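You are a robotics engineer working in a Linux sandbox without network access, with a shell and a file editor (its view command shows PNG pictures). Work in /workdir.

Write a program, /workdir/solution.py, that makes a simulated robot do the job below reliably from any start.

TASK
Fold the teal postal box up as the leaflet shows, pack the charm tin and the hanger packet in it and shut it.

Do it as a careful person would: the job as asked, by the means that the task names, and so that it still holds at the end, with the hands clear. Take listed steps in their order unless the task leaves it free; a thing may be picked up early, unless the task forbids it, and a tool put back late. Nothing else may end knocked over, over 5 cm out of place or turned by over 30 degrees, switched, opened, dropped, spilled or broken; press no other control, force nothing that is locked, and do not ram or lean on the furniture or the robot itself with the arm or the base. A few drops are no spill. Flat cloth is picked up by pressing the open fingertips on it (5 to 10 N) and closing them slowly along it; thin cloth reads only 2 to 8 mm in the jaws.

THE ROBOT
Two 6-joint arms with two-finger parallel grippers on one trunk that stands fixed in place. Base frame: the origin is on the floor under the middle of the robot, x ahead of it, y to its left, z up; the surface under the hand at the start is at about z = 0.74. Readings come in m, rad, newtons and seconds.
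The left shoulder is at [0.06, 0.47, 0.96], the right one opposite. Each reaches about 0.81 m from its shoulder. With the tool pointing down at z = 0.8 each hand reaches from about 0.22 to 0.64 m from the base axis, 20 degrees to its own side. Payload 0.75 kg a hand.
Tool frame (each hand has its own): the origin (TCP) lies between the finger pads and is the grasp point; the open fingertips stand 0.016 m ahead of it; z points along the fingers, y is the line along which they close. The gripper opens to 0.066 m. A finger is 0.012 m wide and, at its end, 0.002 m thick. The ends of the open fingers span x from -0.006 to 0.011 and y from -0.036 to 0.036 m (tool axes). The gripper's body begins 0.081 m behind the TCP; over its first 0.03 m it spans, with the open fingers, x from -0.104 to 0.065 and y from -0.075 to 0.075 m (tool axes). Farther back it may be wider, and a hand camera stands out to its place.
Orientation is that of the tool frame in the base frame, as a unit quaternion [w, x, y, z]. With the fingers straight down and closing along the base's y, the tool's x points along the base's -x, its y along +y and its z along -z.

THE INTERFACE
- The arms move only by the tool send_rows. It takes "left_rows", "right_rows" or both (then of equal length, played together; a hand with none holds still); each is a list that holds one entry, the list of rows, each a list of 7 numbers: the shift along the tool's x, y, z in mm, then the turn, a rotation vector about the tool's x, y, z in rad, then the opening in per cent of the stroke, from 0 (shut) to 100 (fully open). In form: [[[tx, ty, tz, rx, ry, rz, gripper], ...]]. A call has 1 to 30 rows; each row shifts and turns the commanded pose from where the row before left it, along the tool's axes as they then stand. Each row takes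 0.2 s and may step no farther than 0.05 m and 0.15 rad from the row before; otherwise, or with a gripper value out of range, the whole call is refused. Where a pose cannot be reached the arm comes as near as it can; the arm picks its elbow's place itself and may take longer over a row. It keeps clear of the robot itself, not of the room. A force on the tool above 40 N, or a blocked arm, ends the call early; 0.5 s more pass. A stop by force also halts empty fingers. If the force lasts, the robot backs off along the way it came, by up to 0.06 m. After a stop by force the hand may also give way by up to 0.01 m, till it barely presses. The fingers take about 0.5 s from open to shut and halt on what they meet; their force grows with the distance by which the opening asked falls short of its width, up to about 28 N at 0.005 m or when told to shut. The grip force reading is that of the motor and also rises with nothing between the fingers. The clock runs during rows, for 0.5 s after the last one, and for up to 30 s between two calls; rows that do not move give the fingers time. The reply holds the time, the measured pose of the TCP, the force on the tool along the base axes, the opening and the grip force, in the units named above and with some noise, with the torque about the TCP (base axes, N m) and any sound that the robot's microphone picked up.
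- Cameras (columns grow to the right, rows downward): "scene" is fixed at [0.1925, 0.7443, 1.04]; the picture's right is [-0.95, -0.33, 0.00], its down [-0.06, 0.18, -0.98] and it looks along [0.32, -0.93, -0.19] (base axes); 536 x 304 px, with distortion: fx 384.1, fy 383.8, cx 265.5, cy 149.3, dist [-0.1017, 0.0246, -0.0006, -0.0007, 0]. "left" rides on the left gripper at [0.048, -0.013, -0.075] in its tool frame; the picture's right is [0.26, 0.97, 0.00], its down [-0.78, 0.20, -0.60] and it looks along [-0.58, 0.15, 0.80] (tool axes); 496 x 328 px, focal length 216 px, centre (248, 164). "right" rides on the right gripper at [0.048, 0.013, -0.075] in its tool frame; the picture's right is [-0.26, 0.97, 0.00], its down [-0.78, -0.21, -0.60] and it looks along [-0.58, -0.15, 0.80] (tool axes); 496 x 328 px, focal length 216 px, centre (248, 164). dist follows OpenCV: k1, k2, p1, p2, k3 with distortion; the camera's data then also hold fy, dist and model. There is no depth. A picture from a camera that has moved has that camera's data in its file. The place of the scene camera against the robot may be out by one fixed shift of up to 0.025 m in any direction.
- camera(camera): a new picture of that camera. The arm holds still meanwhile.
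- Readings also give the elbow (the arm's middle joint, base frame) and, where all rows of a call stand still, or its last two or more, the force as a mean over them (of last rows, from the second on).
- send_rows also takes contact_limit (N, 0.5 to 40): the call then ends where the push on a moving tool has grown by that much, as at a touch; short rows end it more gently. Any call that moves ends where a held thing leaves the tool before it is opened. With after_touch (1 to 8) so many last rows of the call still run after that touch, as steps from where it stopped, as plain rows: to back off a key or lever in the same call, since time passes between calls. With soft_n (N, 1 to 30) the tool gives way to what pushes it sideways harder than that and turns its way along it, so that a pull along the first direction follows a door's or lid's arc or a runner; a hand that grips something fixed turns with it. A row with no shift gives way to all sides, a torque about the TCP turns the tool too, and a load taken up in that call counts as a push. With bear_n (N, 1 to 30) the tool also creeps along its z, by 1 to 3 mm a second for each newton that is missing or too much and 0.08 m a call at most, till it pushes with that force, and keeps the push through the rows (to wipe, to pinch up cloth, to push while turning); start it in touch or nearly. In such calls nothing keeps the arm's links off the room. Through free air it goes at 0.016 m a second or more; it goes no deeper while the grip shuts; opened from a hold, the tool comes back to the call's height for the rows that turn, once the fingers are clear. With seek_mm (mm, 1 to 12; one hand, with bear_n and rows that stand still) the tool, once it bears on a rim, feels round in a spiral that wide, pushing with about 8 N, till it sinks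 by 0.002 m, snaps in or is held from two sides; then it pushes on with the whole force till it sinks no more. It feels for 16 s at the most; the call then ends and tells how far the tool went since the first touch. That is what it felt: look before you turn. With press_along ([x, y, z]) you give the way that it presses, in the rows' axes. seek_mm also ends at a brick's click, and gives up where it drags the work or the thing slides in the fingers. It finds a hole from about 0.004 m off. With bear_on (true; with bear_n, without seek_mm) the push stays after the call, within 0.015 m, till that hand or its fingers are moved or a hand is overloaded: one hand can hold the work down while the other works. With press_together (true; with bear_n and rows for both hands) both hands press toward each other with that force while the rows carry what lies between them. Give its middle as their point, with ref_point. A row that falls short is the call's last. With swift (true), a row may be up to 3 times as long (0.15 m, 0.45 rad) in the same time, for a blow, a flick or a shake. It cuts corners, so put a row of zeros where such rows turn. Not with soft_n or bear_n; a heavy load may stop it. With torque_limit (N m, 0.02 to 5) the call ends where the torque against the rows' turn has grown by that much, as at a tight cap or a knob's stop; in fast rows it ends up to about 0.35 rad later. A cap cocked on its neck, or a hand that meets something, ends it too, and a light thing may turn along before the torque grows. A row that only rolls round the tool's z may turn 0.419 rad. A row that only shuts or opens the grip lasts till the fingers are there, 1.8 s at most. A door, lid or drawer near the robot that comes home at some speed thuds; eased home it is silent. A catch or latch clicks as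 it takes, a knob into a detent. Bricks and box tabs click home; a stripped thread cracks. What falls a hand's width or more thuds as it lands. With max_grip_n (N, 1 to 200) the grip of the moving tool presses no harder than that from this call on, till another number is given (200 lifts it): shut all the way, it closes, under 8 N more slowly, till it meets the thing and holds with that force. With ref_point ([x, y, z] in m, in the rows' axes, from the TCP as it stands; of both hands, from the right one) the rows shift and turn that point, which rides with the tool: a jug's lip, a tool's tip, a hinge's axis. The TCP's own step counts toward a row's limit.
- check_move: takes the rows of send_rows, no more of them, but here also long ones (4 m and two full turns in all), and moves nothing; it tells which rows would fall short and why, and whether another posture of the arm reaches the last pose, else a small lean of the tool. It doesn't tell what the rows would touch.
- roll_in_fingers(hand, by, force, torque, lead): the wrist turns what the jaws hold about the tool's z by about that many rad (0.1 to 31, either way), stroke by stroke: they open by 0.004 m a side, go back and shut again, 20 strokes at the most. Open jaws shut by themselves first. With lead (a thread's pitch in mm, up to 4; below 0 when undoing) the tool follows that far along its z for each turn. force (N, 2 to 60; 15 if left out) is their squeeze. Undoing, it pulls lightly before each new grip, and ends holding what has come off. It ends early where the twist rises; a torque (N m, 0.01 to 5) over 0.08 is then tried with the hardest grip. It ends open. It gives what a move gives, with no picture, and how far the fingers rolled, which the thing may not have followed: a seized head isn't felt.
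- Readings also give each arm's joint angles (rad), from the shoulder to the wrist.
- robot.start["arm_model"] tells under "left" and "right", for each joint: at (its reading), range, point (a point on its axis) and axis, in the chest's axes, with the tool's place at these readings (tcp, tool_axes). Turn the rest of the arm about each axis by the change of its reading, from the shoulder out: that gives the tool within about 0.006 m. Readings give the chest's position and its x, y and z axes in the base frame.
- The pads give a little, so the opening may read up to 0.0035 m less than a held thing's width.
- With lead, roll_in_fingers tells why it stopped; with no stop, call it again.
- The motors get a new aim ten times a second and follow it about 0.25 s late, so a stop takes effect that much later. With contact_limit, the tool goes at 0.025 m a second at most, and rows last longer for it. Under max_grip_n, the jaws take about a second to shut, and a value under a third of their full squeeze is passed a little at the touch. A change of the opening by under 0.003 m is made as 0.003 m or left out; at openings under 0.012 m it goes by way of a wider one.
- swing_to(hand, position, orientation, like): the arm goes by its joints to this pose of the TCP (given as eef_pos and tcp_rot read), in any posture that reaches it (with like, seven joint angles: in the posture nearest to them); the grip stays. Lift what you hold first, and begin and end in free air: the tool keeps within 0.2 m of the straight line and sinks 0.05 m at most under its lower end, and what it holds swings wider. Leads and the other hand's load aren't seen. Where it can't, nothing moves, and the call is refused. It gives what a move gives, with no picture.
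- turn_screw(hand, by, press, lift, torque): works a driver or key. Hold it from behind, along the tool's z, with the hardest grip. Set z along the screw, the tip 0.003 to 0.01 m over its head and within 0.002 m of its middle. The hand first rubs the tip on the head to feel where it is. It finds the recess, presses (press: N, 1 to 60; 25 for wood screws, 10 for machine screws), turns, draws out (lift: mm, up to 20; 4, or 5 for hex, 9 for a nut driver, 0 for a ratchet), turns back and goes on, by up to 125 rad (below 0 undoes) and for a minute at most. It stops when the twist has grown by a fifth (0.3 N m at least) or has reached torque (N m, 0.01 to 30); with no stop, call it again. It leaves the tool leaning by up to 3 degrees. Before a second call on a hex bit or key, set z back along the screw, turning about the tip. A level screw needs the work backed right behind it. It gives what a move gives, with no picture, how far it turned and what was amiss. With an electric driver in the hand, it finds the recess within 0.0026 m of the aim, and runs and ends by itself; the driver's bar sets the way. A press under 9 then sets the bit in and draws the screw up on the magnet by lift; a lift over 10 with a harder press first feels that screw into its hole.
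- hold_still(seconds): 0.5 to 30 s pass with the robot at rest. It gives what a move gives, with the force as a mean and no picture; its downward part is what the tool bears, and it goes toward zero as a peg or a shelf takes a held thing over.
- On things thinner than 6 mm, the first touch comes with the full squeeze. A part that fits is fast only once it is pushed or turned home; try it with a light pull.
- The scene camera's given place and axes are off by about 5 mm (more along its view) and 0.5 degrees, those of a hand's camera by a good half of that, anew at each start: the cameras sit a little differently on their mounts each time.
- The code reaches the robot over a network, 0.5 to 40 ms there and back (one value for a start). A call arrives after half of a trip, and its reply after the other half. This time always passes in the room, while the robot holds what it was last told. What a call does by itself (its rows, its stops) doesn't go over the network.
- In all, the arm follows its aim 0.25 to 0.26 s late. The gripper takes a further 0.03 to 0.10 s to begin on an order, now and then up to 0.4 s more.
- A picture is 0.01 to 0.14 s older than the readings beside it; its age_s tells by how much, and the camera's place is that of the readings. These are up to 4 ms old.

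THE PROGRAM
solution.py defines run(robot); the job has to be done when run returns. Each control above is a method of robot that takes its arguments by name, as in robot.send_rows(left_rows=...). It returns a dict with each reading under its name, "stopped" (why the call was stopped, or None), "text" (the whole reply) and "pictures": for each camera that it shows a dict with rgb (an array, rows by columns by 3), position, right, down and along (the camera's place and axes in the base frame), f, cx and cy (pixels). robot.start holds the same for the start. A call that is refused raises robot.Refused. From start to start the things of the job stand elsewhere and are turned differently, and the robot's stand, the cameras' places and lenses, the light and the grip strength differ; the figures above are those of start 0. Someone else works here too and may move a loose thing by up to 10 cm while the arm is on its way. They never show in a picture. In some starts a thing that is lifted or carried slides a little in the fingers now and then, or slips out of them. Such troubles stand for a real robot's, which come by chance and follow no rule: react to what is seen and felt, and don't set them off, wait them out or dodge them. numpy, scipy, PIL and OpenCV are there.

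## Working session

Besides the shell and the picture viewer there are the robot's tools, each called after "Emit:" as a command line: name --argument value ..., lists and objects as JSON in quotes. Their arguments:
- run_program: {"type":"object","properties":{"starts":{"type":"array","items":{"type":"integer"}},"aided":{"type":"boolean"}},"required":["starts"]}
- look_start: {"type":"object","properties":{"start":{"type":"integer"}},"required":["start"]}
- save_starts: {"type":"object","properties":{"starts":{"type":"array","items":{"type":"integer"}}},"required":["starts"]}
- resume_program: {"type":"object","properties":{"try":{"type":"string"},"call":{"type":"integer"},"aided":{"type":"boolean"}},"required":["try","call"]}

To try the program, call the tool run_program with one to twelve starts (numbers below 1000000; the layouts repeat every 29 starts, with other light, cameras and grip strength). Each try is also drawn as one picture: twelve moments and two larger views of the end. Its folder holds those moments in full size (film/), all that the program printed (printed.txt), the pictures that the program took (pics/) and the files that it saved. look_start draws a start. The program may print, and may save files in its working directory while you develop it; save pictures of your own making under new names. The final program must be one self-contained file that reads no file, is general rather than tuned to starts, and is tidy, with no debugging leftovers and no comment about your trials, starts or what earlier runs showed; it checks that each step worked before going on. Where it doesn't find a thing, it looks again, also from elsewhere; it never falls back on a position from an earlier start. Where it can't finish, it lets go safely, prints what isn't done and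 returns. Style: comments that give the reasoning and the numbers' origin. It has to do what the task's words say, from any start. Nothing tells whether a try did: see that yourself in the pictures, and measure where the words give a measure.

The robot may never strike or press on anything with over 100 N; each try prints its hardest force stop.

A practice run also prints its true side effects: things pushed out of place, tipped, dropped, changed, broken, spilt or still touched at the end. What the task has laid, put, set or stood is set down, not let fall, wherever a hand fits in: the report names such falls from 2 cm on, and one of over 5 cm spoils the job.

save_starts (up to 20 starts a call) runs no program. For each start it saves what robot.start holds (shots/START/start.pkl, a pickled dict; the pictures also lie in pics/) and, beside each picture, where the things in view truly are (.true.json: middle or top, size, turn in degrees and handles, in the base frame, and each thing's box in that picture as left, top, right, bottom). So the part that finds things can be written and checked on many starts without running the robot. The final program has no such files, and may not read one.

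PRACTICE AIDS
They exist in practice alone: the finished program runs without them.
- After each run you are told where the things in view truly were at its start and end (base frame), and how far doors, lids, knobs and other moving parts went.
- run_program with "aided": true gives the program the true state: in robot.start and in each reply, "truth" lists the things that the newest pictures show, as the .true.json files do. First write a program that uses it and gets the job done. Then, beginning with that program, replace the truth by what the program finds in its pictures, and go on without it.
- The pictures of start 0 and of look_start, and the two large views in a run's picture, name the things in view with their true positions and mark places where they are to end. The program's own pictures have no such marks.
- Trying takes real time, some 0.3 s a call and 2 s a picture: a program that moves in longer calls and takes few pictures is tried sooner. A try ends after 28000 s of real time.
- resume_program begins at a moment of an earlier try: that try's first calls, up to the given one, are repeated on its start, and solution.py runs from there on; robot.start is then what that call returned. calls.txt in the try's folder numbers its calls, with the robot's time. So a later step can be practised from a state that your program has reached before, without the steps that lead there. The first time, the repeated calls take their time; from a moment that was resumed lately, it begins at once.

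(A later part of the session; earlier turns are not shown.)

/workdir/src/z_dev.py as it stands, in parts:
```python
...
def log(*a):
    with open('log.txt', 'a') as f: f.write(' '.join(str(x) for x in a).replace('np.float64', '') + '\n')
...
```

Emit:
run_program --starts '[41,44,56,50]' --aided true

```text
start 41: the program ran to its end; ended at 1619 s after 1107 calls; force stops 0; side effects: none; picture: runs/102_start41/film.png
truly, at the start (base frame, m): teal postal box middle [0.295, -0.073, 0.741], turned -119.0 degrees; charm tin middle [0.439, 0.164, 0.748], turned -153.0 degrees; teal postal box inside top [0.296, -0.074, 0.743], turned -119.0 degrees; hanger packet middle [0.275, -0.245, 0.748], turned -7.0 degrees; teal postal box left side middle [0.342, 0.011, 0.741], turned to 0.0 degrees (shut 90.0, open 0.0); teal postal box left front ear middle [0.276, 0.047, 0.741], turned to -0.0 degrees (shut 90.0, open 0.0); teal postal box left back ear middle [0.405, -0.025, 0.741], turned to 0.0 degrees (shut 90.0, open 0.0); teal postal box right lid wing middle [0.379, -0.219, 0.741], turned to 0.0 degrees (shut 90.0, open 0.0); teal postal box front wall middle [0.23, -0.037, 0.741], turned to -0.0 degrees (shut 90.0, open 0.0); teal postal box right back ear middle [0.312, -0.192, 0.741], turned to 0.0 degrees (shut 90.0, open 0.0); teal postal box wall top middle [0.21, -0.026, 0.741], turned to -0.0 degrees (shut 90.0, open 0.0); teal postal box lid middle [0.419, -0.143, 0.741], turned to -0.0 degrees (shut 90.0, open 0.0); teal postal box inner wall middle [0.191, -0.015, 0.741], turned to 0.0 degrees (shut 90.0, open 0.0); teal postal box back wall middle [0.359, -0.109, 0.741], turned to -0.0 degrees (shut 90.0, open 0.0);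 teal postal box left lid wing middle [0.463, -0.069, 0.741], turned to 0.0 degrees (shut 90.0, open 0.0); teal postal box lid flap middle [0.475, -0.174, 0.741], turned to 0.0 degrees (shut 90.0, open 0.0)
truly, at the end (base frame, m): teal postal box inside top [0.386, 0.077, 0.743], turned 178.0 degrees; teal postal box wall top middle [0.388, 0.13, 0.78], turned to 93.9 degrees (shut 90.0, open 0.0); teal postal box front wall middle [0.388, 0.133, 0.761], turned to 89.3 degrees (shut 90.0, open 0.0); teal postal box inner wall middle [0.388, 0.126, 0.761], turned to 85.1 degrees (shut 90.0, open 0.0); teal postal box lid flap middle [0.388, 0.122, 0.759], turned to 82.5 degrees (shut 90.0, open 0.0); teal postal box lid middle [0.386, 0.072, 0.777], turned to 96.8 degrees (shut 90.0, open 0.0); teal postal box back wall middle [0.385, 0.024, 0.761], turned to 87.0 degrees (shut 90.0, open 0.0); teal postal box right side middle [0.31, 0.081, 0.761], turned to 90.5 degrees (shut 90.0, open 0.0); teal postal box left side middle [0.462, 0.077, 0.761], turned to 91.9 degrees (shut 90.0, open 0.0); box leaflet middle [0.665, -0.143, 0.873], turned -91.0 degrees
truly, parts that move: teal postal box left side turns from 90 (shut) to 0 (open) degrees: 0 at the start, 0 to 158.5 on the way, 91.9 at the end; teal postal box left front ear turns from 90 (shut) to 0 (open) degrees: -0 at the start, -67.4 to 150.5 on the way, 89.5 at the end; teal postal box left back ear turns from 90 (shut) to 0 (open) degrees: 0 at the start, -72.4 to 151.4 on the way, 89.4 at the end; teal postal box right lid wing turns from 90 (shut) to 0 (open) degrees: 0 at the start, 0 to 163 on the way, 88.7 at the end; teal postal box front wall turns from 90 (shut) to 0 (open) degrees: -0 at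 the start, -0 to 90.9 on the way, 89.3 at the end; teal postal box right back ear turns from 90 (shut) to 0 (open) degrees: 0 at the start, -71.6 to 154.3 on the way, 89.3 at the end; teal postal box wall top turns from 90 (shut) to 0 (open) degrees: -0 at the start, -0.1 to 95.5 on the way, 93.9 at the end; teal postal box lid turns from 90 (shut) to 0 (open) degrees: -0 at the start, -0.1 to 96.8 on the way, 96.8 at the end
shutting the lid: a panel doesn't give way
DONE

start 44: the program ran to its end; ended at 1342 s after 859 calls; force stops 1, the hardest at 40 N; side effects: none; picture: runs/102_start44/film.png
truly, at the start (base frame, m): teal postal box middle [0.308, -0.113, 0.741], turned -113.0 degrees; charm tin middle [0.33, 0.079, 0.748], turned 55.0 degrees; teal postal box inside top [0.31, -0.113, 0.743], turned -113.0 degrees; hanger packet middle [0.485, -0.359, 0.748], turned 139.0 degrees; teal postal box left side middle [0.345, -0.024, 0.741], turned to 0.0 degrees (shut 90.0, open 0.0); teal postal box left front ear middle [0.276, 0.005, 0.741], turned to -0.0 degrees (shut 90.0, open 0.0); teal postal box left back ear middle [0.413, -0.053, 0.741], turned to 0.0 degrees (shut 90.0, open 0.0); teal postal box right lid wing middle [0.409, -0.248, 0.741], turned to 0.0 degrees (shut 90.0, open 0.0); teal postal box front wall middle [0.24, -0.084, 0.741], turned to -0.0 degrees (shut 90.0, open 0.0); teal postal box wall top middle [0.219, -0.075, 0.741], turned to -0.0 degrees (shut 90.0, open 0.0); teal postal box back wall middle [0.376, -0.141, 0.741], turned to -0.0 degrees (shut 90.0, open 0.0); teal postal box left lid wing middle [0.475, -0.089, 0.741], turned to 0.0 degrees (shut 90.0, open 0.0); teal postal box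 inner wall middle [0.198, -0.067, 0.741], turned to 0.0 degrees (shut 90.0, open 0.0); teal postal box right back ear middle [0.339, -0.229, 0.741], turned to 0.0 degrees (shut 90.0, open 0.0); teal postal box lid flap middle [0.499, -0.192, 0.741], turned to 0.0 degrees (shut 90.0, open 0.0); teal postal box lid middle [0.44, -0.168, 0.741], turned to -0.0 degrees (shut 90.0, open 0.0)
truly, at the end (base frame, m): teal postal box inside top [0.382, 0.06, 0.743], turned -177.0 degrees; teal postal box wall top middle [0.379, 0.113, 0.78], turned to 94.7 degrees (shut 90.0, open 0.0); teal postal box back wall middle [0.384, 0.007, 0.761], turned to 87.1 degrees (shut 90.0, open 0.0); teal postal box front wall middle [0.379, 0.116, 0.761], turned to 89.3 degrees (shut 90.0, open 0.0); teal postal box inner wall middle [0.379, 0.109, 0.761], turned to 84.3 degrees (shut 90.0, open 0.0); teal postal box lid flap middle [0.38, 0.104, 0.759], turned to 82.7 degrees (shut 90.0, open 0.0); teal postal box lid middle [0.382, 0.055, 0.777], turned to 96.6 degrees (shut 90.0, open 0.0); teal postal box right side middle [0.306, 0.058, 0.761], turned to 90.4 degrees (shut 90.0, open 0.0); teal postal box left side middle [0.458, 0.065, 0.761], turned to 92.0 degrees (shut 90.0, open 0.0); box leaflet middle [0.677, -0.159, 0.873], turned -89.0 degrees
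truly, parts that move: teal postal box left side turns from 90 (shut) to 0 (open) degrees: 0 at the start, -0.1 to 158.7 on the way, 92 at the end; teal postal box left front ear turns from 90 (shut) to 0 (open) degrees: -0 at the start, -68.2 to 150 on the way, 89.5 at the end; teal postal box left back ear turns from 90 (shut) to 0 (open) degrees: 0 at the start, -72.9 to 149.9 on the way, 89.4 at the end; teal postal box right lid wing turns from 90 (shut) to 0 (open) degrees: 0 at the start, 0 to 165.7 on the way, 92.5 at the end; teal postal box front wall turns from 90 (shut) to 0 (open) degrees: -0 at the start, -0 to 90.9 on the way, 89.3 at the end; teal postal box wall top turns from 90 (shut) to 0 (open) degrees: -0 at the start, -0 to 95.2 on the way, 94.7 at the end; teal postal box back wall turns from 90 (shut) to 0 (open) degrees: -0 at the start, -2.5 to 90.7 on the way, 87.1 at the end; teal postal box left lid wing turns from 90 (shut) to 0 (open) degrees: 0 at the start, 0 to 167.1 on the way, 98.1 at the end
shutting the lid: stopped in row 3 (right hand): the force on the tool passed its limit at 40 N (the readings are from after the stop); the commanded pose is now the measured one
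DONE

start 56: the program ran to its end; ended at 1131 s after 718 calls; force stops 0; side effects: none; picture: runs/102_start56/film.png
truly, at the start (base frame, m): teal postal box middle [0.476, -0.043, 0.741], turned -3.0 degrees; charm tin middle [0.337, 0.001, 0.748], turned 112.0 degrees; teal postal box inside top [0.476, -0.042, 0.743], turned -3.0 degrees; hanger packet middle [0.53, -0.316, 0.748], turned -99.0 degrees; teal postal box left back ear middle [0.384, 0.034, 0.741], turned to 0.0 degrees (shut 90.0, open 0.0); teal postal box left lid wing middle [0.398, 0.105, 0.741], turned to 0.0 degrees (shut 90.0, open 0.0); teal postal box inner wall middle [0.47, -0.162, 0.741], turned to 0.0 degrees (shut 90.0, open 0.0); teal postal box left side middle [0.38, -0.039, 0.741], turned to 0.0 degrees (shut 90.0, open 0.0); teal postal box wall top middle [0.471, -0.14, 0.741], turned to -0.0 degrees (shut 90.0, open 0.0); teal postal box lid middle [0.483, 0.099, 0.741], turned to -0.0 degrees (shut 90.0, open 0.0); teal postal box back wall middle [0.48, 0.03, 0.741], turned to -0.0 degrees (shut 90.0, open 0.0); glass cabochon middle [0.45, -0.55, 0.758], turned -90.0 degrees; teal postal box front wall middle [0.473, -0.117, 0.741], turned to -0.0 degrees (shut 90.0, open 0.0); teal postal box left front ear middle [0.377, -0.113, 0.741], turned to -0.0 degrees (shut 90.0, open 0.0); teal postal box lid flap middle [0.486, 0.163, 0.741], turned to 0.0 degrees (shut 90.0, open 0.0); inked core middle [0.53, -0.55, 0.76], turned -90.0 degrees
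truly, at the end (base frame, m): teal postal box inside top [0.383, -0.077, 0.743], turned -1.0 degrees; teal postal box wall top middle [0.383, -0.13, 0.78], turned to 94.4 degrees (shut 90.0, open 0.0); teal postal box front wall middle [0.383, -0.133, 0.761], turned to 89.2 degrees (shut 90.0, open 0.0); teal postal box inner wall middle [0.383, -0.126, 0.761], turned to 84.6 degrees (shut 90.0, open 0.0); teal postal box lid flap middle [0.383, -0.121, 0.763], turned to 84.7 degrees (shut 90.0, open 0.0); teal postal box back wall middle [0.384, -0.024, 0.761], turned to 86.9 degrees (shut 90.0, open 0.0); teal postal box lid middle [0.383, -0.072, 0.779], turned to 94.6 degrees (shut 90.0, open 0.0); teal postal box right side middle [0.46, -0.08, 0.761], turned to 90.0 degrees (shut 90.0, open 0.0); teal postal box left side middle [0.307, -0.078, 0.761], turned to 90.0 degrees (shut 90.0, open 0.0); glass cabochon middle [0.45, -0.55, 0.758], turned -90.0 degrees; inked core middle [0.53, -0.55, 0.76], turned -90.0 degrees; sample charm middle [0.604, -0.55, 0.754], turned -90.0 degrees; box leaflet middle [0.774, 0.049, 0.873], turned -83.0 degrees; left layer board middle [0.525, -0.585, 0.749], turned -90.0 degrees; brass bezel middle [0.46, -0.62, 0.752], turned -90.0 degrees
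truly, parts that move: teal postal box left back ear turns from 90 (shut) to 0 (open) degrees: 0 at the start, -74.4 to 152.9 on the way, 89.3 at the end; teal postal box left lid wing turns from 90 (shut) to 0 (open) degrees: 0 at the start, 0 to 162.1 on the way, 95.9 at the end; teal postal box inner wall turns from 90 (shut) to 0 (open) degrees: 0 at the start, 0 to 108.6 on the way, 84.6 at the end; teal postal box left side turns from 90 (shut) to 0 (open) degrees: 0 at the start, 0 to 159.1 on the way, 90 at the end; teal postal box wall top turns from 90 (shut) to 0 (open) degrees: -0 at the start, -0.1 to 97.7 on the way, 94.4 at the end; teal postal box lid turns from 90 (shut) to 0 (open) degrees: -0 at the start, -0 to 94.6 on the way, 94.6 at the end; teal postal box back wall turns from 90 (shut) to 0 (open) degrees: -0 at the start, -2.3 to 90.7 on the way, 86.9 at the end; teal postal box front wall turns from 90 (shut) to 0 (open) degrees: -0 at the start, -0 to 90.8 on the way, 89.2 at the end
DONE

start 50: the program ran to its end; ended at 1300 s after 846 calls; force stops 0; side effects: none; picture: runs/102_start50/film.png
truly, at the start (base frame, m): teal postal box middle [0.377, 0.138, 0.741], turned -59.0 degrees; charm tin middle [0.294, 0.396, 0.748], turned -177.0 degrees; teal postal box inside top [0.379, 0.139, 0.743], turned -59.0 degrees; hanger packet middle [0.394, -0.08, 0.748], turned 69.0 degrees; teal postal box left back ear middle [0.391, 0.258, 0.741], turned to 0.0 degrees (shut 90.0, open 0.0); teal postal box left side middle [0.328, 0.221, 0.741], turned to 0.0 degrees (shut 90.0, open 0.0); teal postal box right front ear middle [0.362, 0.018, 0.741], turned to -0.0 degrees (shut 90.0, open 0.0); teal postal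 box left lid wing middle [0.457, 0.286, 0.741], turned to 0.0 degrees (shut 90.0, open 0.0); teal postal box inner wall middle [0.275, 0.077, 0.741], turned to 0.0 degrees (shut 90.0, open 0.0); teal postal box wall top middle [0.294, 0.089, 0.741], turned to -0.0 degrees (shut 90.0, open 0.0); teal postal box front wall middle [0.314, 0.101, 0.741], turned to -0.0 degrees (shut 90.0, open 0.0); teal postal box left front ear middle [0.264, 0.182, 0.741], turned to -0.0 degrees (shut 90.0, open 0.0); teal postal box right side middle [0.427, 0.056, 0.741], turned to 0.0 degrees (shut 90.0, open 0.0); teal postal box back wall middle [0.441, 0.176, 0.741], turned to -0.0 degrees (shut 90.0, open 0.0); teal postal box lid middle [0.499, 0.212, 0.741], turned to -0.0 degrees (shut 90.0, open 0.0); teal postal box lid flap middle [0.554, 0.244, 0.741], turned to 0.0 degrees (shut 90.0, open 0.0)
truly, at the end (base frame, m): teal postal box inside top [0.384, -0.077, 0.743], turned 3.0 degrees; teal postal box wall top middle [0.386, -0.129, 0.78], turned to 94.1 degrees (shut 90.0, open 0.0); teal postal box front wall middle [0.386, -0.133, 0.761], turned to 89.2 degrees (shut 90.0, open 0.0); teal postal box inner wall middle [0.386, -0.126, 0.761], turned to 84.8 degrees (shut 90.0, open 0.0); teal postal box lid flap middle [0.386, -0.121, 0.762], turned to 84.4 degrees (shut 90.0, open 0.0); teal postal box lid middle [0.384, -0.071, 0.779], turned to 94.9 degrees (shut 90.0, open 0.0); teal postal box back wall middle [0.381, -0.023, 0.761], turned to 86.9 degrees (shut 90.0, open 0.0); teal postal box right side middle [0.46, -0.075, 0.761], turned to 90.1 degrees (shut 90.0, open 0.0); teal postal box left side middle [0.308, -0.082, 0.761], turned to 90.0 degrees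 (shut 90.0, open 0.0); glass cabochon middle [0.4, -0.45, 0.758], turned -90.0 degrees; inked core middle [0.48, -0.45, 0.76], turned -90.0 degrees; sample charm middle [0.554, -0.45, 0.754], turned -90.0 degrees; left layer board middle [0.475, -0.485, 0.749], turned -90.0 degrees; brass bezel middle [0.41, -0.52, 0.752], turned -90.0 degrees; picture disc middle [0.48, -0.52, 0.758], turned -90.0 degrees; navy card back middle [0.552, -0.52, 0.758], turned -90.0 degrees
truly, parts that move: teal postal box left back ear turns from 90 (shut) to 0 (open) degrees: 0 at the start, -67.2 to 153.7 on the way, 89.3 at the end; teal postal box left side turns from 90 (shut) to 0 (open) degrees: 0 at the start, 0 to 156.9 on the way, 90 at the end; teal postal box right front ear turns from 90 (shut) to 0 (open) degrees: -0 at the start, -66.7 to 149.5 on the way, 89.5 at the end; teal postal box left lid wing turns from 90 (shut) to 0 (open) degrees: 0 at the start, 0 to 162.8 on the way, 90.1 at the end; teal postal box inner wall turns from 90 (shut) to 0 (open) degrees: 0 at the start, 0 to 108.7 on the way, 84.8 at the end; teal postal box wall top turns from 90 (shut) to 0 (open) degrees: -0 at the start, -0 to 97.9 on the way, 94.1 at the end; teal postal box front wall turns from 90 (shut) to 0 (open) degrees: -0 at the start, -0 to 90.9 on the way, 89.2 at the end; teal postal box left front ear turns from 90 (shut) to 0 (open) degrees: -0 at the start, -67.2 to 153.1 on the way, 89.5 at the end
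packing: the charm tin isn't in the fingers
DONE
```

```bash
cd /workdir; cat > tmp/sum.sh <<'E'
# per start: complaints, repeated steps, least match, final state
for d in /workdir/runs/$1_*; do echo "#### $(basename $d) $(grep -m1 surveyed $d/log.txt | sed 's/.*) *\([0-9.]*\) |.*/survey \1/') minmatch $(grep -o '| m[0-9.]*' $d/log.txt | sort | head -1)"
grep "^==" $d/log.txt | sed 's/^== //;s/ #.*//;s/folding //;s/ the box into reach//;s/moving the//' | sort | uniq -c | awk '{$1=$1; printf "%s; ", $0} END {print ""}'
grep -E "^!!|^  #.*stopped|^  #.*reach|^  #.*thud" $d/log.txt | cut -c1-140
grep -o "wing[LR]=[0-9]*" $d/log.txt | tr '\n' ' ' | cut -c1-100; grep inspect $d/log.txt | tail -1 | cut -c1-170; done
E
sh tmp/sum.sh 102
```

```text
#### 102_start41 survey 0.92 minmatch | m0.81
2 charm tin aside; 1 hanger packet aside; 2 a side; 2 a wing; 4 an ear; 3 packing; 5 shutting the lid; 11 sliding; 1 the back wall; 1 the flap; 1 the front wall; 1 the inner wall; 1 the lid; 
!! shutting the lid: a panel doesn't give way
!! DONE
wingL=101 wingR=93 wingR=93 wingL=105 wingR=91 wingL=99 wingR=93 wingL=105 wingR=90 wingL=106 wingR=
  inspect #1107 (0.386 0.079 178) back=87 lid=97 flap=82 bearR=89 bearL=89 wingL=92  | m0.85 [-1.3  1.2] 0.5 top~80 inner~99 wingL~106
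#### 102_start44 survey 0.90 minmatch | m0.75
2 charm tin aside; 2 a side; 2 a wing; 4 an ear; 3 packing; 2 shutting the lid; 8 sliding; 1 the back wall; 1 the flap; 1 the front wall; 1 the inner wall; 1 the lid; 
  #785 ['stopped in row 3 (right hand): the force on the tool passed its limit at 40 N (the readings are from after the stop); the commanded
!! shutting the lid: stopped in row 3 (right hand): the force on the tool passed its limit at 40 N (the readings are from after the stop); t
!! DONE
wingL=100 wingR=99 wingR=98 wingL=106 wingR=94 wingL=98 
  inspect #859 (0.382 0.062 -177) back=87 lid=97 flap=83 bearL=89 wingL=98  | m0.94 [ 4.1 -2.5] -0.3 top~80 inner~99 lid~91 wingR~98 wingL~106
#### 102_start50 survey 0.93 minmatch | m0.78
2 hanger packet aside; 2 a side; 2 a wing; 4 an ear; 3 packing; 2 shutting the lid; 7 sliding; 1 the back wall; 1 the flap; 1 the front wall; 1 the inner wall; 1 the lid; 
  #652 ['stopped in row 6 (left hand): the held thing left the tool; the commanded pose is now the measured one']
!! packing: the charm tin isn't in the fingers
!! DONE
wingR=98 wingL=97 wingR=102 wingL=96 wingR=97 wingL=95 wingR=95 wingL=90 
  inspect #846 (0.384 -0.078 3) back=87 lid=95 flap=84 bearR=89 wingR=95 bearL=89 wingL=90  | m0.92 [ 3.1 -1. ] -0.9 top~80 inner~99 wingR~102 wingL~97
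#### 102_start56 survey 0.92 minmatch | m0.86
2 charm tin aside; 2 a side; 2 a wing; 4 an ear; 2 packing; 1 shutting the lid; 5 sliding; 1 the back wall; 1 the flap; 1 the front wall; 1 the inner wall; 1 the lid; 
!! DONE
wingR=97 wingL=97 
  inspect #718 (0.383 -0.079 -1) top=94 inner=85 back=87 lid=95 flap=85  | m0.92 [4.  3.3] 0.7 top~80 inner~99 lid~87 wingR~101
```

```bash
cd /workdir; for s in 41 44 50; do echo "=== $s"; sed -n '/== shutting/,$p' runs/102_start$s/log.txt | cut -c1-220 | head -70; done
```

```text
=== 41
== shutting the lid #764
  chose -1 0.026
  chose (45, -1) 0.012
nest   #775 F [  1.8 -52.5  37.2] e[1.8 2.  2.2] F[ -1   2 -18] L [  0.9 205.5  59.5] e[ 0.8 -0.2  0.7] F[0 0 0] 
half   #796 F [  2.9 -54.9  36.9] e[ 2.9 -0.4  1.9] F[  0   5 -20] L [ 3.9 -9.9 92.4] e[ 3.8 -3.4  8.1] F[ -2  -4 -12] 
over   #800 F [ -2.3 -77.5  53.6] e[-2.3 -0.3 -1.4] F[1 0 1] L [ -7.8 -10.9  71.2] e[ -8.   -4.4 -13. ] F[-8 11  6] 
tuck   #801 F [ -2.2 -68.4  45.6] e[-2.2 -3.  -1.6] F[ 3  5 -3] L [ -9.2 -10.8  69.1] e[ -9.3  -4.3 -15.2] F[-8 10  6] 
tuck   #802 F [ -2.  -52.6  39.3] e[-2.  -0.1 -0.1] F[ 2  6 -2] L [ -9.3 -11.   69. ] e[ -9.4  -4.4 -15.3] F[-8  8  6] 
tuck   #803 F [  0.2 -46.4  24.8] e[0.2 3.9 3.4] F[ 0  0 -2] L [-11.8 -11.4  50.8] e[-11.9   1.1 -23.7] F[-6  6  6] 
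tuck   #804 F [  0.2 -46.4  23.3] e[0.2 4.4 2.8] F[-1 -4  0] L [-11.9 -14.   44.1] e[-12.    1.7 -23.4] F[-5  7  2] 
!! shutting the lid: a panel doesn't give way
  second look (0.3696 0.1481 188.1) front=89 top=80 inner=99 back=46 lid=46 flap=68 sideR=91 fearR=89 bearR=92 wingR=93 sideL=91 fearL=89 bearL=84 wingL=105 0.84
  inspect #814 (0.371 0.148 -172) top=94 inner=85 back=44 lid=48 flap=68 bearR=86 wingR=91 sideL=92 bearL=88 wingL=99  | m0.86 [-1.9 -0. ] 0.0 top~80 inner~99 bearR~92 wingL~105
== shutting the lid #814
== sliding the box into reach #814
  chose (('sideR', (100, 0, 0)), -25, 'left', 1) 0.006
  inspect #828 (0.388 0.064 -179)  | m0.87 [-1.3  0.9] -0.4 top~80 inner~99 bearR~92 wingL~105
  chose -1 0.026
  chose (45, -1) 0.012
nest   #837 F [  1.2 -52.9  37. ] e[1.2 1.6 2. ] F[ -1   3 -19] L [ -0.1 136.5 103.8] e[-0.3  0.4  0.1] F[ 1 -1 -1] 
half   #855 F [  1.3 -53.   37. ] e[1.3 1.5 2. ] F[  0   3 -19] L [ 3.6 -6.8 82.6] e[ 3.4 -0.2 -1.6] F[-5  7  5] 
over   #858 F [ -0.7 -77.7  54.3] e[-0.7 -0.5 -0.6] F[0 0 0] L [ 3.5 -7.  80.9] e[ 3.3 -0.5 -3.4] F[-7 10  7] 
tuck   #859 F [ -1.7 -64.3  47.7] e[-1.7  1.   0.5] F[ 2  2 -2] L [ 3.4 -7.2 80.6] e[ 3.3 -0.6 -3.6] F[-7 10  8] 
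tuck   #860 F [ -1.1 -51.1  39.8] e[-1.1  1.3  0.4] F[0 3 0] L [ 3.2 -7.4 81.6] e[ 3.1 -0.8 -2.7] F[-6  8  7] 
tuck   #861 F [ -0.6 -47.6  22.3] e[-0.6  2.7  0.9] F[-1  0  1] L [  3.3 -12.5  71.7] e[ 3.1  0.1 -2.8] F[-5  6  4] 
tuck   #862 F [  0.3 -48.7  20.6] e[0.3 2.1 0. ] F[-2 -4  3] L [  4.2 -17.1  69.8] e[ 4.1 -1.5  2.2] F[-4  5 -1] 
in     #867 F [  0.5 -49.3  20.5] e[ 0.5  1.5 -0.1] F[-2 -3  3] L [  2.8 -16.9  51.4] e[ 2.8  1.8 -6.6] F[-6  7  0] 
off    #869 F [ -3.8 -94.7  53.4] e[ -3.8  -2.3 -10.3] F[-6 -7 17] L [  3.3 -20.1  50.8] e[ 3.2 -0.6 -3.5] F[-7 13  2] 
down   #876 F [ -1.7 -99.9  53.4] e[ -1.7  -7.4 -10.3] F[-4 -1 13] L [  6.1 -22.7  48.7] e[ 6.  -1.9  7. ] F[ -3   4 -15] 
  second look (0.3939 0.1492 181.8) front=89 top=80 inner=99 back=49 lid=50 flap=67 sideR=91 fearR=89 bearR=92 wingR=93 sideL=91 fearL=89 bearL=84 wingL=105 0.72
  inspect #887 (0.396 0.148 -178) back=48 lid=51 bearR=88  | m0.88 [-2.6  0.3] -0.2 top~80 inner~99 wingL~105
== shutting the lid #887
== sliding the box into reach #887
  chose (('sideR', (100, 0, 0)), -25, 'left', 1) 0.006
  inspect #901 (0.386 0.060 180)  | m0.81 [-0.8 -0.5] -0.2 top~80 inner~99 wingL~106
  chose -1 0.026
  chose (45, -1) 0.012
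nest   #911 F [  1.1 -53.4  36.9] e[1.1 1.1 1.9] F[  0   4 -20] L [ -0.3 125.  105.4] e[-0.5  0.9 -0.3] F[ 1 -2 -1] 
half   #929 F [  1.2 -53.3  37. ] e[1.2 1.2 2. ] F[  0   4 -19] L [ 3.3 -5.7 82.6] e[ 3.2  0.9 -1.7] F[-3  4  3] 
over   #933 F [  0.4 -76.3  56.5] e[0.4 0.9 1.5] F[ 0  0 -2] L [ 3.5 -5.8 81.3] e[ 3.3  0.7 -3. ] F[-5  6  5] 
tuck   #934 F [ -0.3 -64.7  48.2] e[-0.3  0.7  1. ] F[ 1  2 -2] L [ 3.5 -5.7 81.1] e[ 3.3  0.8 -3.2] F[-5  6  5] 
tuck   #935 F [  1.2 -51.3  39.5] e[1.2 1.1 0.1] F[-2  2  2] L [ 4.2 -6.  81.6] e[ 4.   0.6 -2.7] F[-5  5  6] 
tuck   #936 F [  0.7 -48.9  21.1] e[ 0.7  1.3 -0.3] F[-2 -1  3] L [  4.1 -11.5  70.6] e[ 3.9  1.1 -3.9] F[-5  6  5] 
tuck   #937 F [  2.3 -50.2  19.6] e[ 2.3  0.6 -1. ] F[-4 -4  6] L [  5.2 -15.6  69.1] e[5.1 0.1 1.6] F[-4  3 -2] 
in     #943 F [  2.6 -51.7  19.3] e[ 2.6 -0.9 -1.3] F[-3 -3  5] L [  2.5 -14.5  48.2] e[ 2.4  4.2 -9.8] F[-5  4  0] 
off    #945 F [ -0.9 -94.2  53. ] e[ -0.9  -1.8 -10.8] F[ -9 -10  21] L [  3.5 -19.1  50. ] e[ 3.4  0.4 -4.2] F[-6 11  1] 
down   #952 F [  0.5 -98.5  52.6] e[  0.5  -6.1 -11.1] F[-8 -6 18] L [  5.5 -22.7  49.3] e[ 5.5 -1.9  7.6] F[ -2   2 -17] 
  second look (0.3866 0.1546 180.9) front=89 top=80 inner=99 back=46 lid=50 flap=64 sideR=91 fearR=89 bearR=92 wingR=90 sideL=91 fearL=89 bearL=84 wingL=106 0.77
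  inspect #963 (0.388 0.153 -179) back=47 lid=50 wingR=90 wingL=97  | m0.90 [-1.8  0.3] -0.2 top~80 inner~99 bearR~92 wingL~106
== shutting the lid #963
== sliding the box into reach #963
  chose (('front', (0, -76, 3.3)), 25, 'left', 1) 0.008
  inspect #977 (0.389 0.059 180)  | m0.86 [-2.   0.1] 0.0 top~80 inner~99 bearR~92 wingL~106
  chose -1 0.026
  chose (45, -1) 0.012
nest   #988 F [  2.6 -53.3  37.3] e[2.6 1.2 2.3] F[ -1   3 -19] L [ -0.3 129.2 104.5] e[-0.4  0.6 -0.6] F[ 1 -1  0] 
half   #1006 F [  2.5 -53.5  37.2] e[2.5 1.  2.2] F[ -1   3 -19] L [ 4.9 -6.1 82.8] e[ 4.7  0.4 -1.5] F[-5  7  5] 
over   #1009 F [  0.3 -76.5  54.4] e[ 0.3  0.8 -0.6] F[-2 -2  3] L [ 4.5 -6.2 81.2] e[ 4.4  0.3 -3.1] F[-6  9  7] 
tuck   #1010 F [ -0.8 -64.5  48. ] e[-0.8  0.9  0.8] F[ 1  1 -2] L [ 4.5 -6.4 81.1] e[ 4.3  0.2 -3.2] F[-7  9  7] 
tuck   #1011 F [ -0.2 -51.   39.1] e[-0.2  1.4 -0.3] F[-1  2  2] L [ 5.  -6.2 81.5] e[ 4.9  0.3 -2.7] F[-7  7  7] 
tuck   #1012 F [  0.7 -48.7  20.8] e[ 0.7  1.6 -0.6] F[-3 -2  4] L [  4.4 -10.5  70.8] e[ 4.3  2.  -3.7] F[-4  4  3] 
tuck   #1013 F [  1.8 -50.   19.2] e[ 1.8  0.8 -1.4] F[-4 -5  6] L [  5.7 -15.7  69.4] e[ 5.6 -0.   1.9] F[-4  4 -2] 
in     #1018 F [  1.9 -51.2  18.7] e[ 1.9 -0.4 -1.8] F[-4 -4  6] L [  3.6 -15.3  49.1] e[ 3.5  3.4 -8.8] F[-6  6  0] 
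off    #1020 F [ -2.3 -90.2  52.2] e[ -2.3   2.3 -11.6] F[-12 -16  26] L [  1.2 -22.7  52.6] e[ 1.1 -3.2 -1.6] F[-7 14  1] 
down   #1027 F [  1.3 -96.9  52.1] e[  1.3  -4.4 -11.7] F[-11  -9  22] L [  5.  -24.5  50.2] e[ 4.9 -3.7  8.6] F[ -3   4 -16] 
  second look (0.4042 0.0857 173.8) front=89 top=80 inner=99 back=46 lid=47 flap=67 sideR=91 fearR=89 bearR=92 wingR=89 sideL=91 fearL=89 bearL=84 wingL=106 0.74
  inspect #1038 (0.406 0.086 174) back=44 wingL=95  | m0.85 [-2.4 -0.1] -0.1 top~80 inner~99 bearR~92 wingL~106
== shutting the lid #1038
== sliding the box into reach #1038
  chose (('front', (0, -76, 3.3)), 0, 'left', 1) 0.006
=== 44
== shutting the lid #748
  chose -1 0.021
  chose (45, -1) 0.013
nest   #756 F [  0.7 -55.1  36.6] e[ 0.7 -0.6  1.6] F[  1   6 -21] L [ -0.1 204.3  62.8] e[-0.1  0.1 -0.6] F[0 0 1] 
half   #777 F [  0.4 -55.2  35.9] e[ 0.4 -0.7  0.9] F[  1   6 -20] L [-7.  -9.1 84.2] e[-7.1 -2.6  0. ] F[  3 -12 -16] 
over   #781 F [ -0.8 -76.9  55.2] e[-0.8  0.4  0.2] F[ 1  0 -1] L [-16.1  -9.4  69.3] e[-16.2  -3.  -14.9] F[ 0 -2 -3] 
tuck   #782 F [ -0.1 -65.8  47.9] e[-0.1 -0.5  0.7] F[ 1  2 -2] L [-17.   -9.4  68.4] e[-17.1  -2.9 -15.8] F[ 0 -2 -2] 
tuck   #783 F [  0.1 -50.   42.4] e[0.1 2.5 3. ] F[ 1  4 -3] L [-21.9 -10.8  67.3] e[-22.   -4.3 -16.8] F[ 1 -4 -2] 
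tuck   #784 F [  2.1 -50.6  31.3] e[ 2.1 -0.3  9.9] F[  9  12 -19] L [-20.6 -15.   67.2] e[-20.7  -2.5  -7.2] F[  9 -18 -18] 
  #785 ['stopped in row 3 (right hand): the force on the tool passed its limit at 40 N (the readings are from after the stop); the commanded pose is now the me']
!! shutting the lid: stopped in row 3 (right hand): the force on the tool passed its limit at 40 N (the readings are from after the stop); the commanded pose is now the measured one
  second look (0.4055 0.1253 167.5) front=89 top=80 inner=99 back=51 lid=43 flap=70 sideR=91 fearR=89 bearR=90 wingR=98 sideL=91 fearL=89 bearL=89 wingL=106 0.73
  inspect #796 (0.400 0.127 168) top=95 inner=84 back=50 lid=44 wingR=94 sideL=92 bearL=88  | m0.75 [ 4.8 -1.2] -0.4 top~80 inner~99 wingL~106
== shutting the lid #796
== sliding the box into reach #796
  chose (('sideR', (100, 0, 0)), -25, 'left', 1) 0.008
  inspect #809 (0.380 0.061 -179)  | m0.81 [ 3.5 -1.8] -0.2 top~80 inner~99 wingL~106
  chose -1 0.026
  chose (45, -1) 0.012
nest   #817 F [  1.6 -55.2  35.2] e[ 1.6 -0.7  0.2] F[ -1   4 -18] L [  1.2 129.2 106.7] e[ 1.1 -0.3 -0.3] F[-2  2  2] 
half   #835 F [  1.4 -54.7  35.6] e[ 1.4 -0.2  0.6] F[ -1   4 -18] L [ 0.5 -6.5 84.5] e[ 0.4 -0.   0.3] F[ 0  0 -1] 
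over   #837 F [ -0.8 -76.9  55.4] e[-0.8  0.3  0.4] F[ 1  1 -1] L [ 0.2 -6.9 83.5] e[ 0.1 -0.5 -0.7] F[-1  1  0] 
tuck   #838 F [ -2.7 -64.5  47.4] e[-2.7  0.9  0.2] F[ 2  2 -2] L [ 0.1 -7.2 83.4] e[ 0.1 -0.7 -0.8] F[-2  1  1] 
tuck   #839 F [ -2.3 -52.5  38.5] e[-2.3 -0.  -0.9] F[1 5 0] L [ 0.3 -7.3 83.5] e[ 0.3 -0.8 -0.7] F[-2  0  1] 
tuck   #840 F [ -1.8 -50.1  21.7] e[-1.8  0.2  0.3] F[ 2  4 -2] L [  0.2 -12.4  73.4] e[ 0.1  0.1 -1. ] F[-1 -1 -2] 
tuck   #841 F [ -0.8 -52.5  19.3] e[-0.8 -1.8 -1.3] F[1 2 0] L [  0.9 -16.7  71.6] e[ 0.9 -1.1  4.2] F[ 1 -4 -8] 
in     #846 F [ -1.1 -53.3  19.2] e[-1.1 -2.5 -1.4] F[ 2  3 -2] L [ -0.3 -16.5  50.8] e[-0.3  2.2 -7.1] F[-2  1 -6] 
off    #848 F [  0.7 -92.9  62.9] e[ 0.7 -0.4 -0.8] F[-1 -1  2] L [ -0.  -12.8  39.6] e[ -0.1   6.6 -14.5] F[-3  6  1] 
down   #851 F [  0.  -93.1  63.2] e[ 0.  -0.7 -0.6] F[0 0 0] L [ -0.1 -18.2  39.9] e[-0.1  2.6 -1.6] F[ 2 -4 -2] 
  inspect #859 (0.382 0.062 -177) back=87 lid=97 flap=83 bearL=89 wingL=98  | m0.94 [ 4.1 -2.5] -0.3 top~80 inner~99 lid~91 wingR~98 wingL~106
!! DONE
=== 50
== shutting the lid #723
  chose -1 0.022
  chose (45, -1) 0.012
nest   #731 L [  0.4 203.8  61.4] e[ 0.4 -0.4 -0.1] F[-1  1  1] F [  1.1 -53.9  36.8] e[1.1 0.6 1.8] F[  0   5 -20] 
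half   #749 L [-1.6 -6.3 85.1] e[-1.6  0.2  0.9] F[ 2 -5 -4] F [  0.6 -53.7  36.4] e[0.6 0.8 1.4] F[  0   4 -19] 
over   #751 L [-1.4 -6.5 84.2] e[-1.4  0.   0.1] F[ 1 -3 -3] F [  0.3 -76.5  55.1] e[0.3 0.7 0.1] F[-1 -1  1] 
tuck   #752 F [ -0.4 -66.1  47.4] e[-0.4 -0.7  0.2] F[ 1  3 -2] L [-1.4 -6.7 83.9] e[-1.4 -0.2 -0.2] F[ 1 -3 -3] 
tuck   #753 F [  1.  -53.9  38.5] e[ 1.  -1.4 -0.9] F[-1  4  1] L [-0.  -7.1 84.7] e[-0.  -0.6  0.5] F[ 0 -3 -2] 
tuck   #754 F [  0.  -50.1  19.9] e[ 0.   0.2 -1.5] F[-2  0  4] L [ -1.  -12.3  72.3] e[-1.1  0.2 -2.1] F[ 0 -2 -3] 
tuck   #755 F [  1.  -51.6  19.4] e[ 1.  -0.8 -1.2] F[-2 -1  3] L [ -0.  -16.2  70.3] e[-0.1 -0.5  2.8] F[ 1 -5 -9] 
in     #759 F [  0.6 -53.   18.8] e[ 0.6 -2.2 -1.8] F[-1  0  2] L [ -0.4 -18.3  56.1] e[-0.4  0.4 -1.7] F[ 0 -1 -7] 
off    #761 F [ -3.7 -92.8  52.7] e[ -3.7  -0.4 -11. ] F[ -7 -10  21] L [ -1.8 -19.1  51.1] e[-1.8  0.4 -3. ] F[ 0  3 -6] 
down   #768 L [ -0.1 -22.8  50. ] e[-0.1 -2.   8.4] F[  4  -6 -22] F [ -2.4 -97.9  52.5] e[ -2.4  -5.5 -11.2] F[-5 -4 17] 
  second look (0.3991 -0.1603 364.5) front=89 top=80 inner=99 back=47 lid=53 flap=67 sideR=91 fearR=89 bearR=90 wingR=102 sideL=91 fearL=89 bearL=88 wingL=96 0.80
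  inspect #779 (0.397 -0.159 5) top=95 inner=84 back=49 lid=50 flap=68 bearR=87 wingR=97 bearL=86 wingL=95  | m0.78 [ 2.2 -1. ] -0.3 top~80 inner~99 wingR~102
== shutting the lid #779
== sliding the box into reach #779
  chose (('sideR', (100, 0, 0)), -25, 'right', -1) 0.008
  inspect #794 (0.382 -0.058 1)  | m0.88 [3.5 0.5] -0.2 top~80 inner~99 wingR~102
  chose -1 0.026
  chose (45, -1) 0.012
nest   #804 L [  0.3 123.2 105.9] e[ 0.3 -0.5  0.3] F[-1  1  0] F [  1.3 -55.8  36.9] e[ 1.3 -1.3  1.9] F[  2   7 -22] 
half   #822 L [-3.3 -7.6 83.3] e[-3.3 -1.1 -0.9] F[ 1 -3 -4] F [  0.9 -55.1  36.7] e[ 0.9 -0.6  1.7] F[  1   6 -22] 
over   #824 L [-3.6 -7.7 82.5] e[-3.6 -1.2 -1.7] F[ 1 -2 -3] F [ -1.1 -77.1  54.6] e[-1.1  0.2 -0.4] F[1 0 0] 
tuck   #825 F [ -1.5 -63.   50.3] e[-1.5  2.4  3.1] F[ 3  3 -5] L [-3.7 -7.7 82.4] e[-3.8 -1.2 -1.8] F[ 1 -2 -2] 
tuck   #826 F [ -0.7 -51.5  41. ] e[-0.7  1.   1.6] F[ 1  5 -3] L [-2.7 -8.6 83.7] e[-2.8 -2.1 -0.5] F[ 0 -2 -2] 
tuck   #827 F [ -1.1 -48.8  23.1] e[-1.1  1.5  1.7] F[ 2  3 -3] L [ -3.4 -12.8  71.5] e[-3.4 -0.2 -2.9] F[ 1 -3 -3] 
tuck   #828 F [ -1.  -50.8  20.7] e[-1.   0.   0.2] F[ 1  1 -1] L [ -2.7 -17.5  69.4] e[-2.8 -1.8  2. ] F[ 2 -4 -9] 
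in     #833 F [ -0.8 -51.5  20.7] e[-0.8 -0.7  0.1] F[ 1  2 -2] L [ -3.6 -16.2  49.3] e[-3.6  2.5 -8.5] F[ 0 -1 -6] 
off    #835 F [ -1.  -92.9  62.3] e[-1.  -0.4 -1.5] F[ 0 -1  2] L [ -1.  -15.7  46.7] e[-1.   3.8 -7.4] F[ 0  2 -4] 
down   #838 L [ -0.3 -17.8  39.9] e[-0.3  3.  -1.7] F[ 3 -5 -5] F [ -1.4 -93.1  62.4] e[-1.4 -0.6 -1.3] F[1 0 1] 
  inspect #846 (0.384 -0.078 3) back=87 lid=95 flap=84 bearR=89 wingR=95 bearL=89 wingL=90  | m0.92 [ 3.1 -1. ] -0.9 top~80 inner~99 wingR~102 wingL~97
!! DONE
```

```bash
cd /workdir; cat src/j_job.py
```

```text
# ---------------------------------------------------------------- the whole job
class Unfinished(Exception):
    """The job can't be finished."""


class Job(Looking, Folding, Sliding, Packing):
    def achieve(self, what, done, step, tries=4, enough=None):
        """Repeat step, looking at the box after each go, until done. After the last go, enough will do."""
        for _ in range(tries):
            if done():
                return
            try:
                step()
            except Setback as setback:
                print("%s: %s" % (what, setback))
                self.recover()
            self.take_stock()
        if not (enough or done)():
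            raise Unfinished(what)

    def take_stock(self):
        for _ in range(3):
            try:
                return self.inspect()
            except Setback as setback:
                print("looking at the box: %s" % setback)
                self.recover()
        raise Unfinished("making out the box")

    def clear(self, stages):
        """Set tin and packet aside where they lie in the way of the hands, or of the box in these stages."""
        for thing in self.things:
            def out_of_the_way():
                return thing.place is not None and (self.packed(thing) and self.box.rolled()
                                                    or self.in_the_way(thing.outline(thing.place, thing.turn), stages).max() < 0)
            self.achieve("moving the %s aside" % thing.name, out_of_the_way, lambda: self.park(self.find(thing), stages), 6)

    def bring(self, x, lid_y, within=0.01):
        """Slide the box to where the arms reach what the next step needs."""
        def off():
            goal = self.placed(x, lid_y)
            return max(np.linalg.norm((goal.x - self.box.x)[:2] * [1, 0.6]) / within, abs(wrap(goal.x[5] - self.box.x[5])) / 0.07)

        def step():
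            goal = self.placed(x, lid_y)
            self.clear(self.way_to(goal))
            (self.drag if self.handles() else self.slide)(self.placed(x, lid_y))

        self.achieve("sliding the box into reach", lambda: off() < 1, step, 9, lambda: off() < 2.5)
        self.clear([self.box])

    def fold(self, what, done, place, step, **options):
        """place: the arguments of bring() for this step."""
        def placed_step():
            self.bring(*place)
            step()
        self.achieve("folding " + what, done, placed_step, **options)

    def settle_on_a_place(self):
        """Choose which arm takes the lid, and where along y the fingers have table under them all round the box."""
        self.orient(self.box.x[5])

        def margin(middle):
            self.middle = middle
            fingers = [self.placed(x, 0).at(self.flip * a, v, 0) for x, a, v in
                       ((0.345, 125, 0), (0.396, -125, 0), (0.38, 0, -148), (0.396, 60, 235), (0.396, 104, 171))]
            return min(self.site.inside(np.array(fingers)).min(), 0.025) - abs(middle) / 10

        self.middle = max(np.linspace(-0.1, 0.1, 21), key=margin)

    def work(self):
        """Each step's place is where the working arm has the most reach to spare and still keeps off the robot's stand."""
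        def side_is_up(tag, least=86):
            return self.box["side" + tag] > least or self.box["fear" + tag] > 45

        def lid_is_up(least):
            return self.box["lid"] + self.box["back"] > least or self.box["side" + self.far] > 25

        def leaf_is(name, least):
            return lambda: self.box[name] > least or self.box["back"] > 15

        def is_shut():
            # Only the tucked flap keeps the back wall up. A lid sunk between teal walls shows few edges and reads some
            # degrees short, so its last stretch is judged by what the finger has felt.
            return self.level and self.box["back"] > 78 and self.box["back"] + self.box["lid"] > 165

        def shut_further():
            self.level = False
            if self.box["back"] > 72:
                return self.press_lid()
            self.bring(0.385, -0.06, 0.025)
            self.shut()

        self.fold("the lid", lambda: lid_is_up(10), (0.345, 0), self.set_lid, tries=6, enough=lambda: lid_is_up(6.5))
        for tag, x in ((self.far, 0.345), (self.near, 0.418)):
            self.fold("a side", lambda: side_is_up(tag), (x, 0), lambda: self.fold_side(tag), tries=6, enough=lambda: side_is_up(tag, 78))
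        for end, tag in product(("fear", "bear"), (self.far, self.near)):
            self.fold("an ear", lambda: 70 < self.box[end + tag] < 112, (0.384, 0, 0.012), lambda: self.fold_ear(end, tag))
        self.fold("the front wall", lambda: self.box["front"] > 40, (0.378, 0, 0.025), self.raise_front)
        self.fold("the inner wall", lambda: self.box.rolled(), (0.378, 0, 0.03), self.roll_over)
        for tag, x in ((self.far, 0.362), (self.near, 0.395)):
            # A wing has to rest just past 90 degrees to pass inside its side.
            self.fold("a wing", leaf_is("wing" + tag, 91), (x, -0.06, 0.012), lambda: self.fold_leaf("wing" + tag, 163),
                      tries=5, enough=leaf_is("wing" + tag, 85))
        self.fold("the flap", leaf_is("flap", 55), (0.385, -0.06, 0.02), lambda: self.fold_leaf("flap", 120))
        self.fold("the back wall", lambda: self.box["back"] > 15, (0.385, -0.06, 0.02), self.raise_back)
        self.achieve("packing", lambda: not self.unpacked(), lambda: self.pack(self.find(self.unpacked()[0])), 14)
        self.achieve("shutting the lid", is_shut, shut_further, 5)


def run(robot):
    job = Job(Rig(robot))
    try:
        job.survey()
        job.settle_on_a_place()
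        job.work()
        print("The box is folded, packed and shut.")
    except (Unfinished, Setback, robot.Refused) as trouble:
        print("Not done: %s. The steps after that are left undone too." % trouble)
        if job.site is not None:
            job.recover()
```

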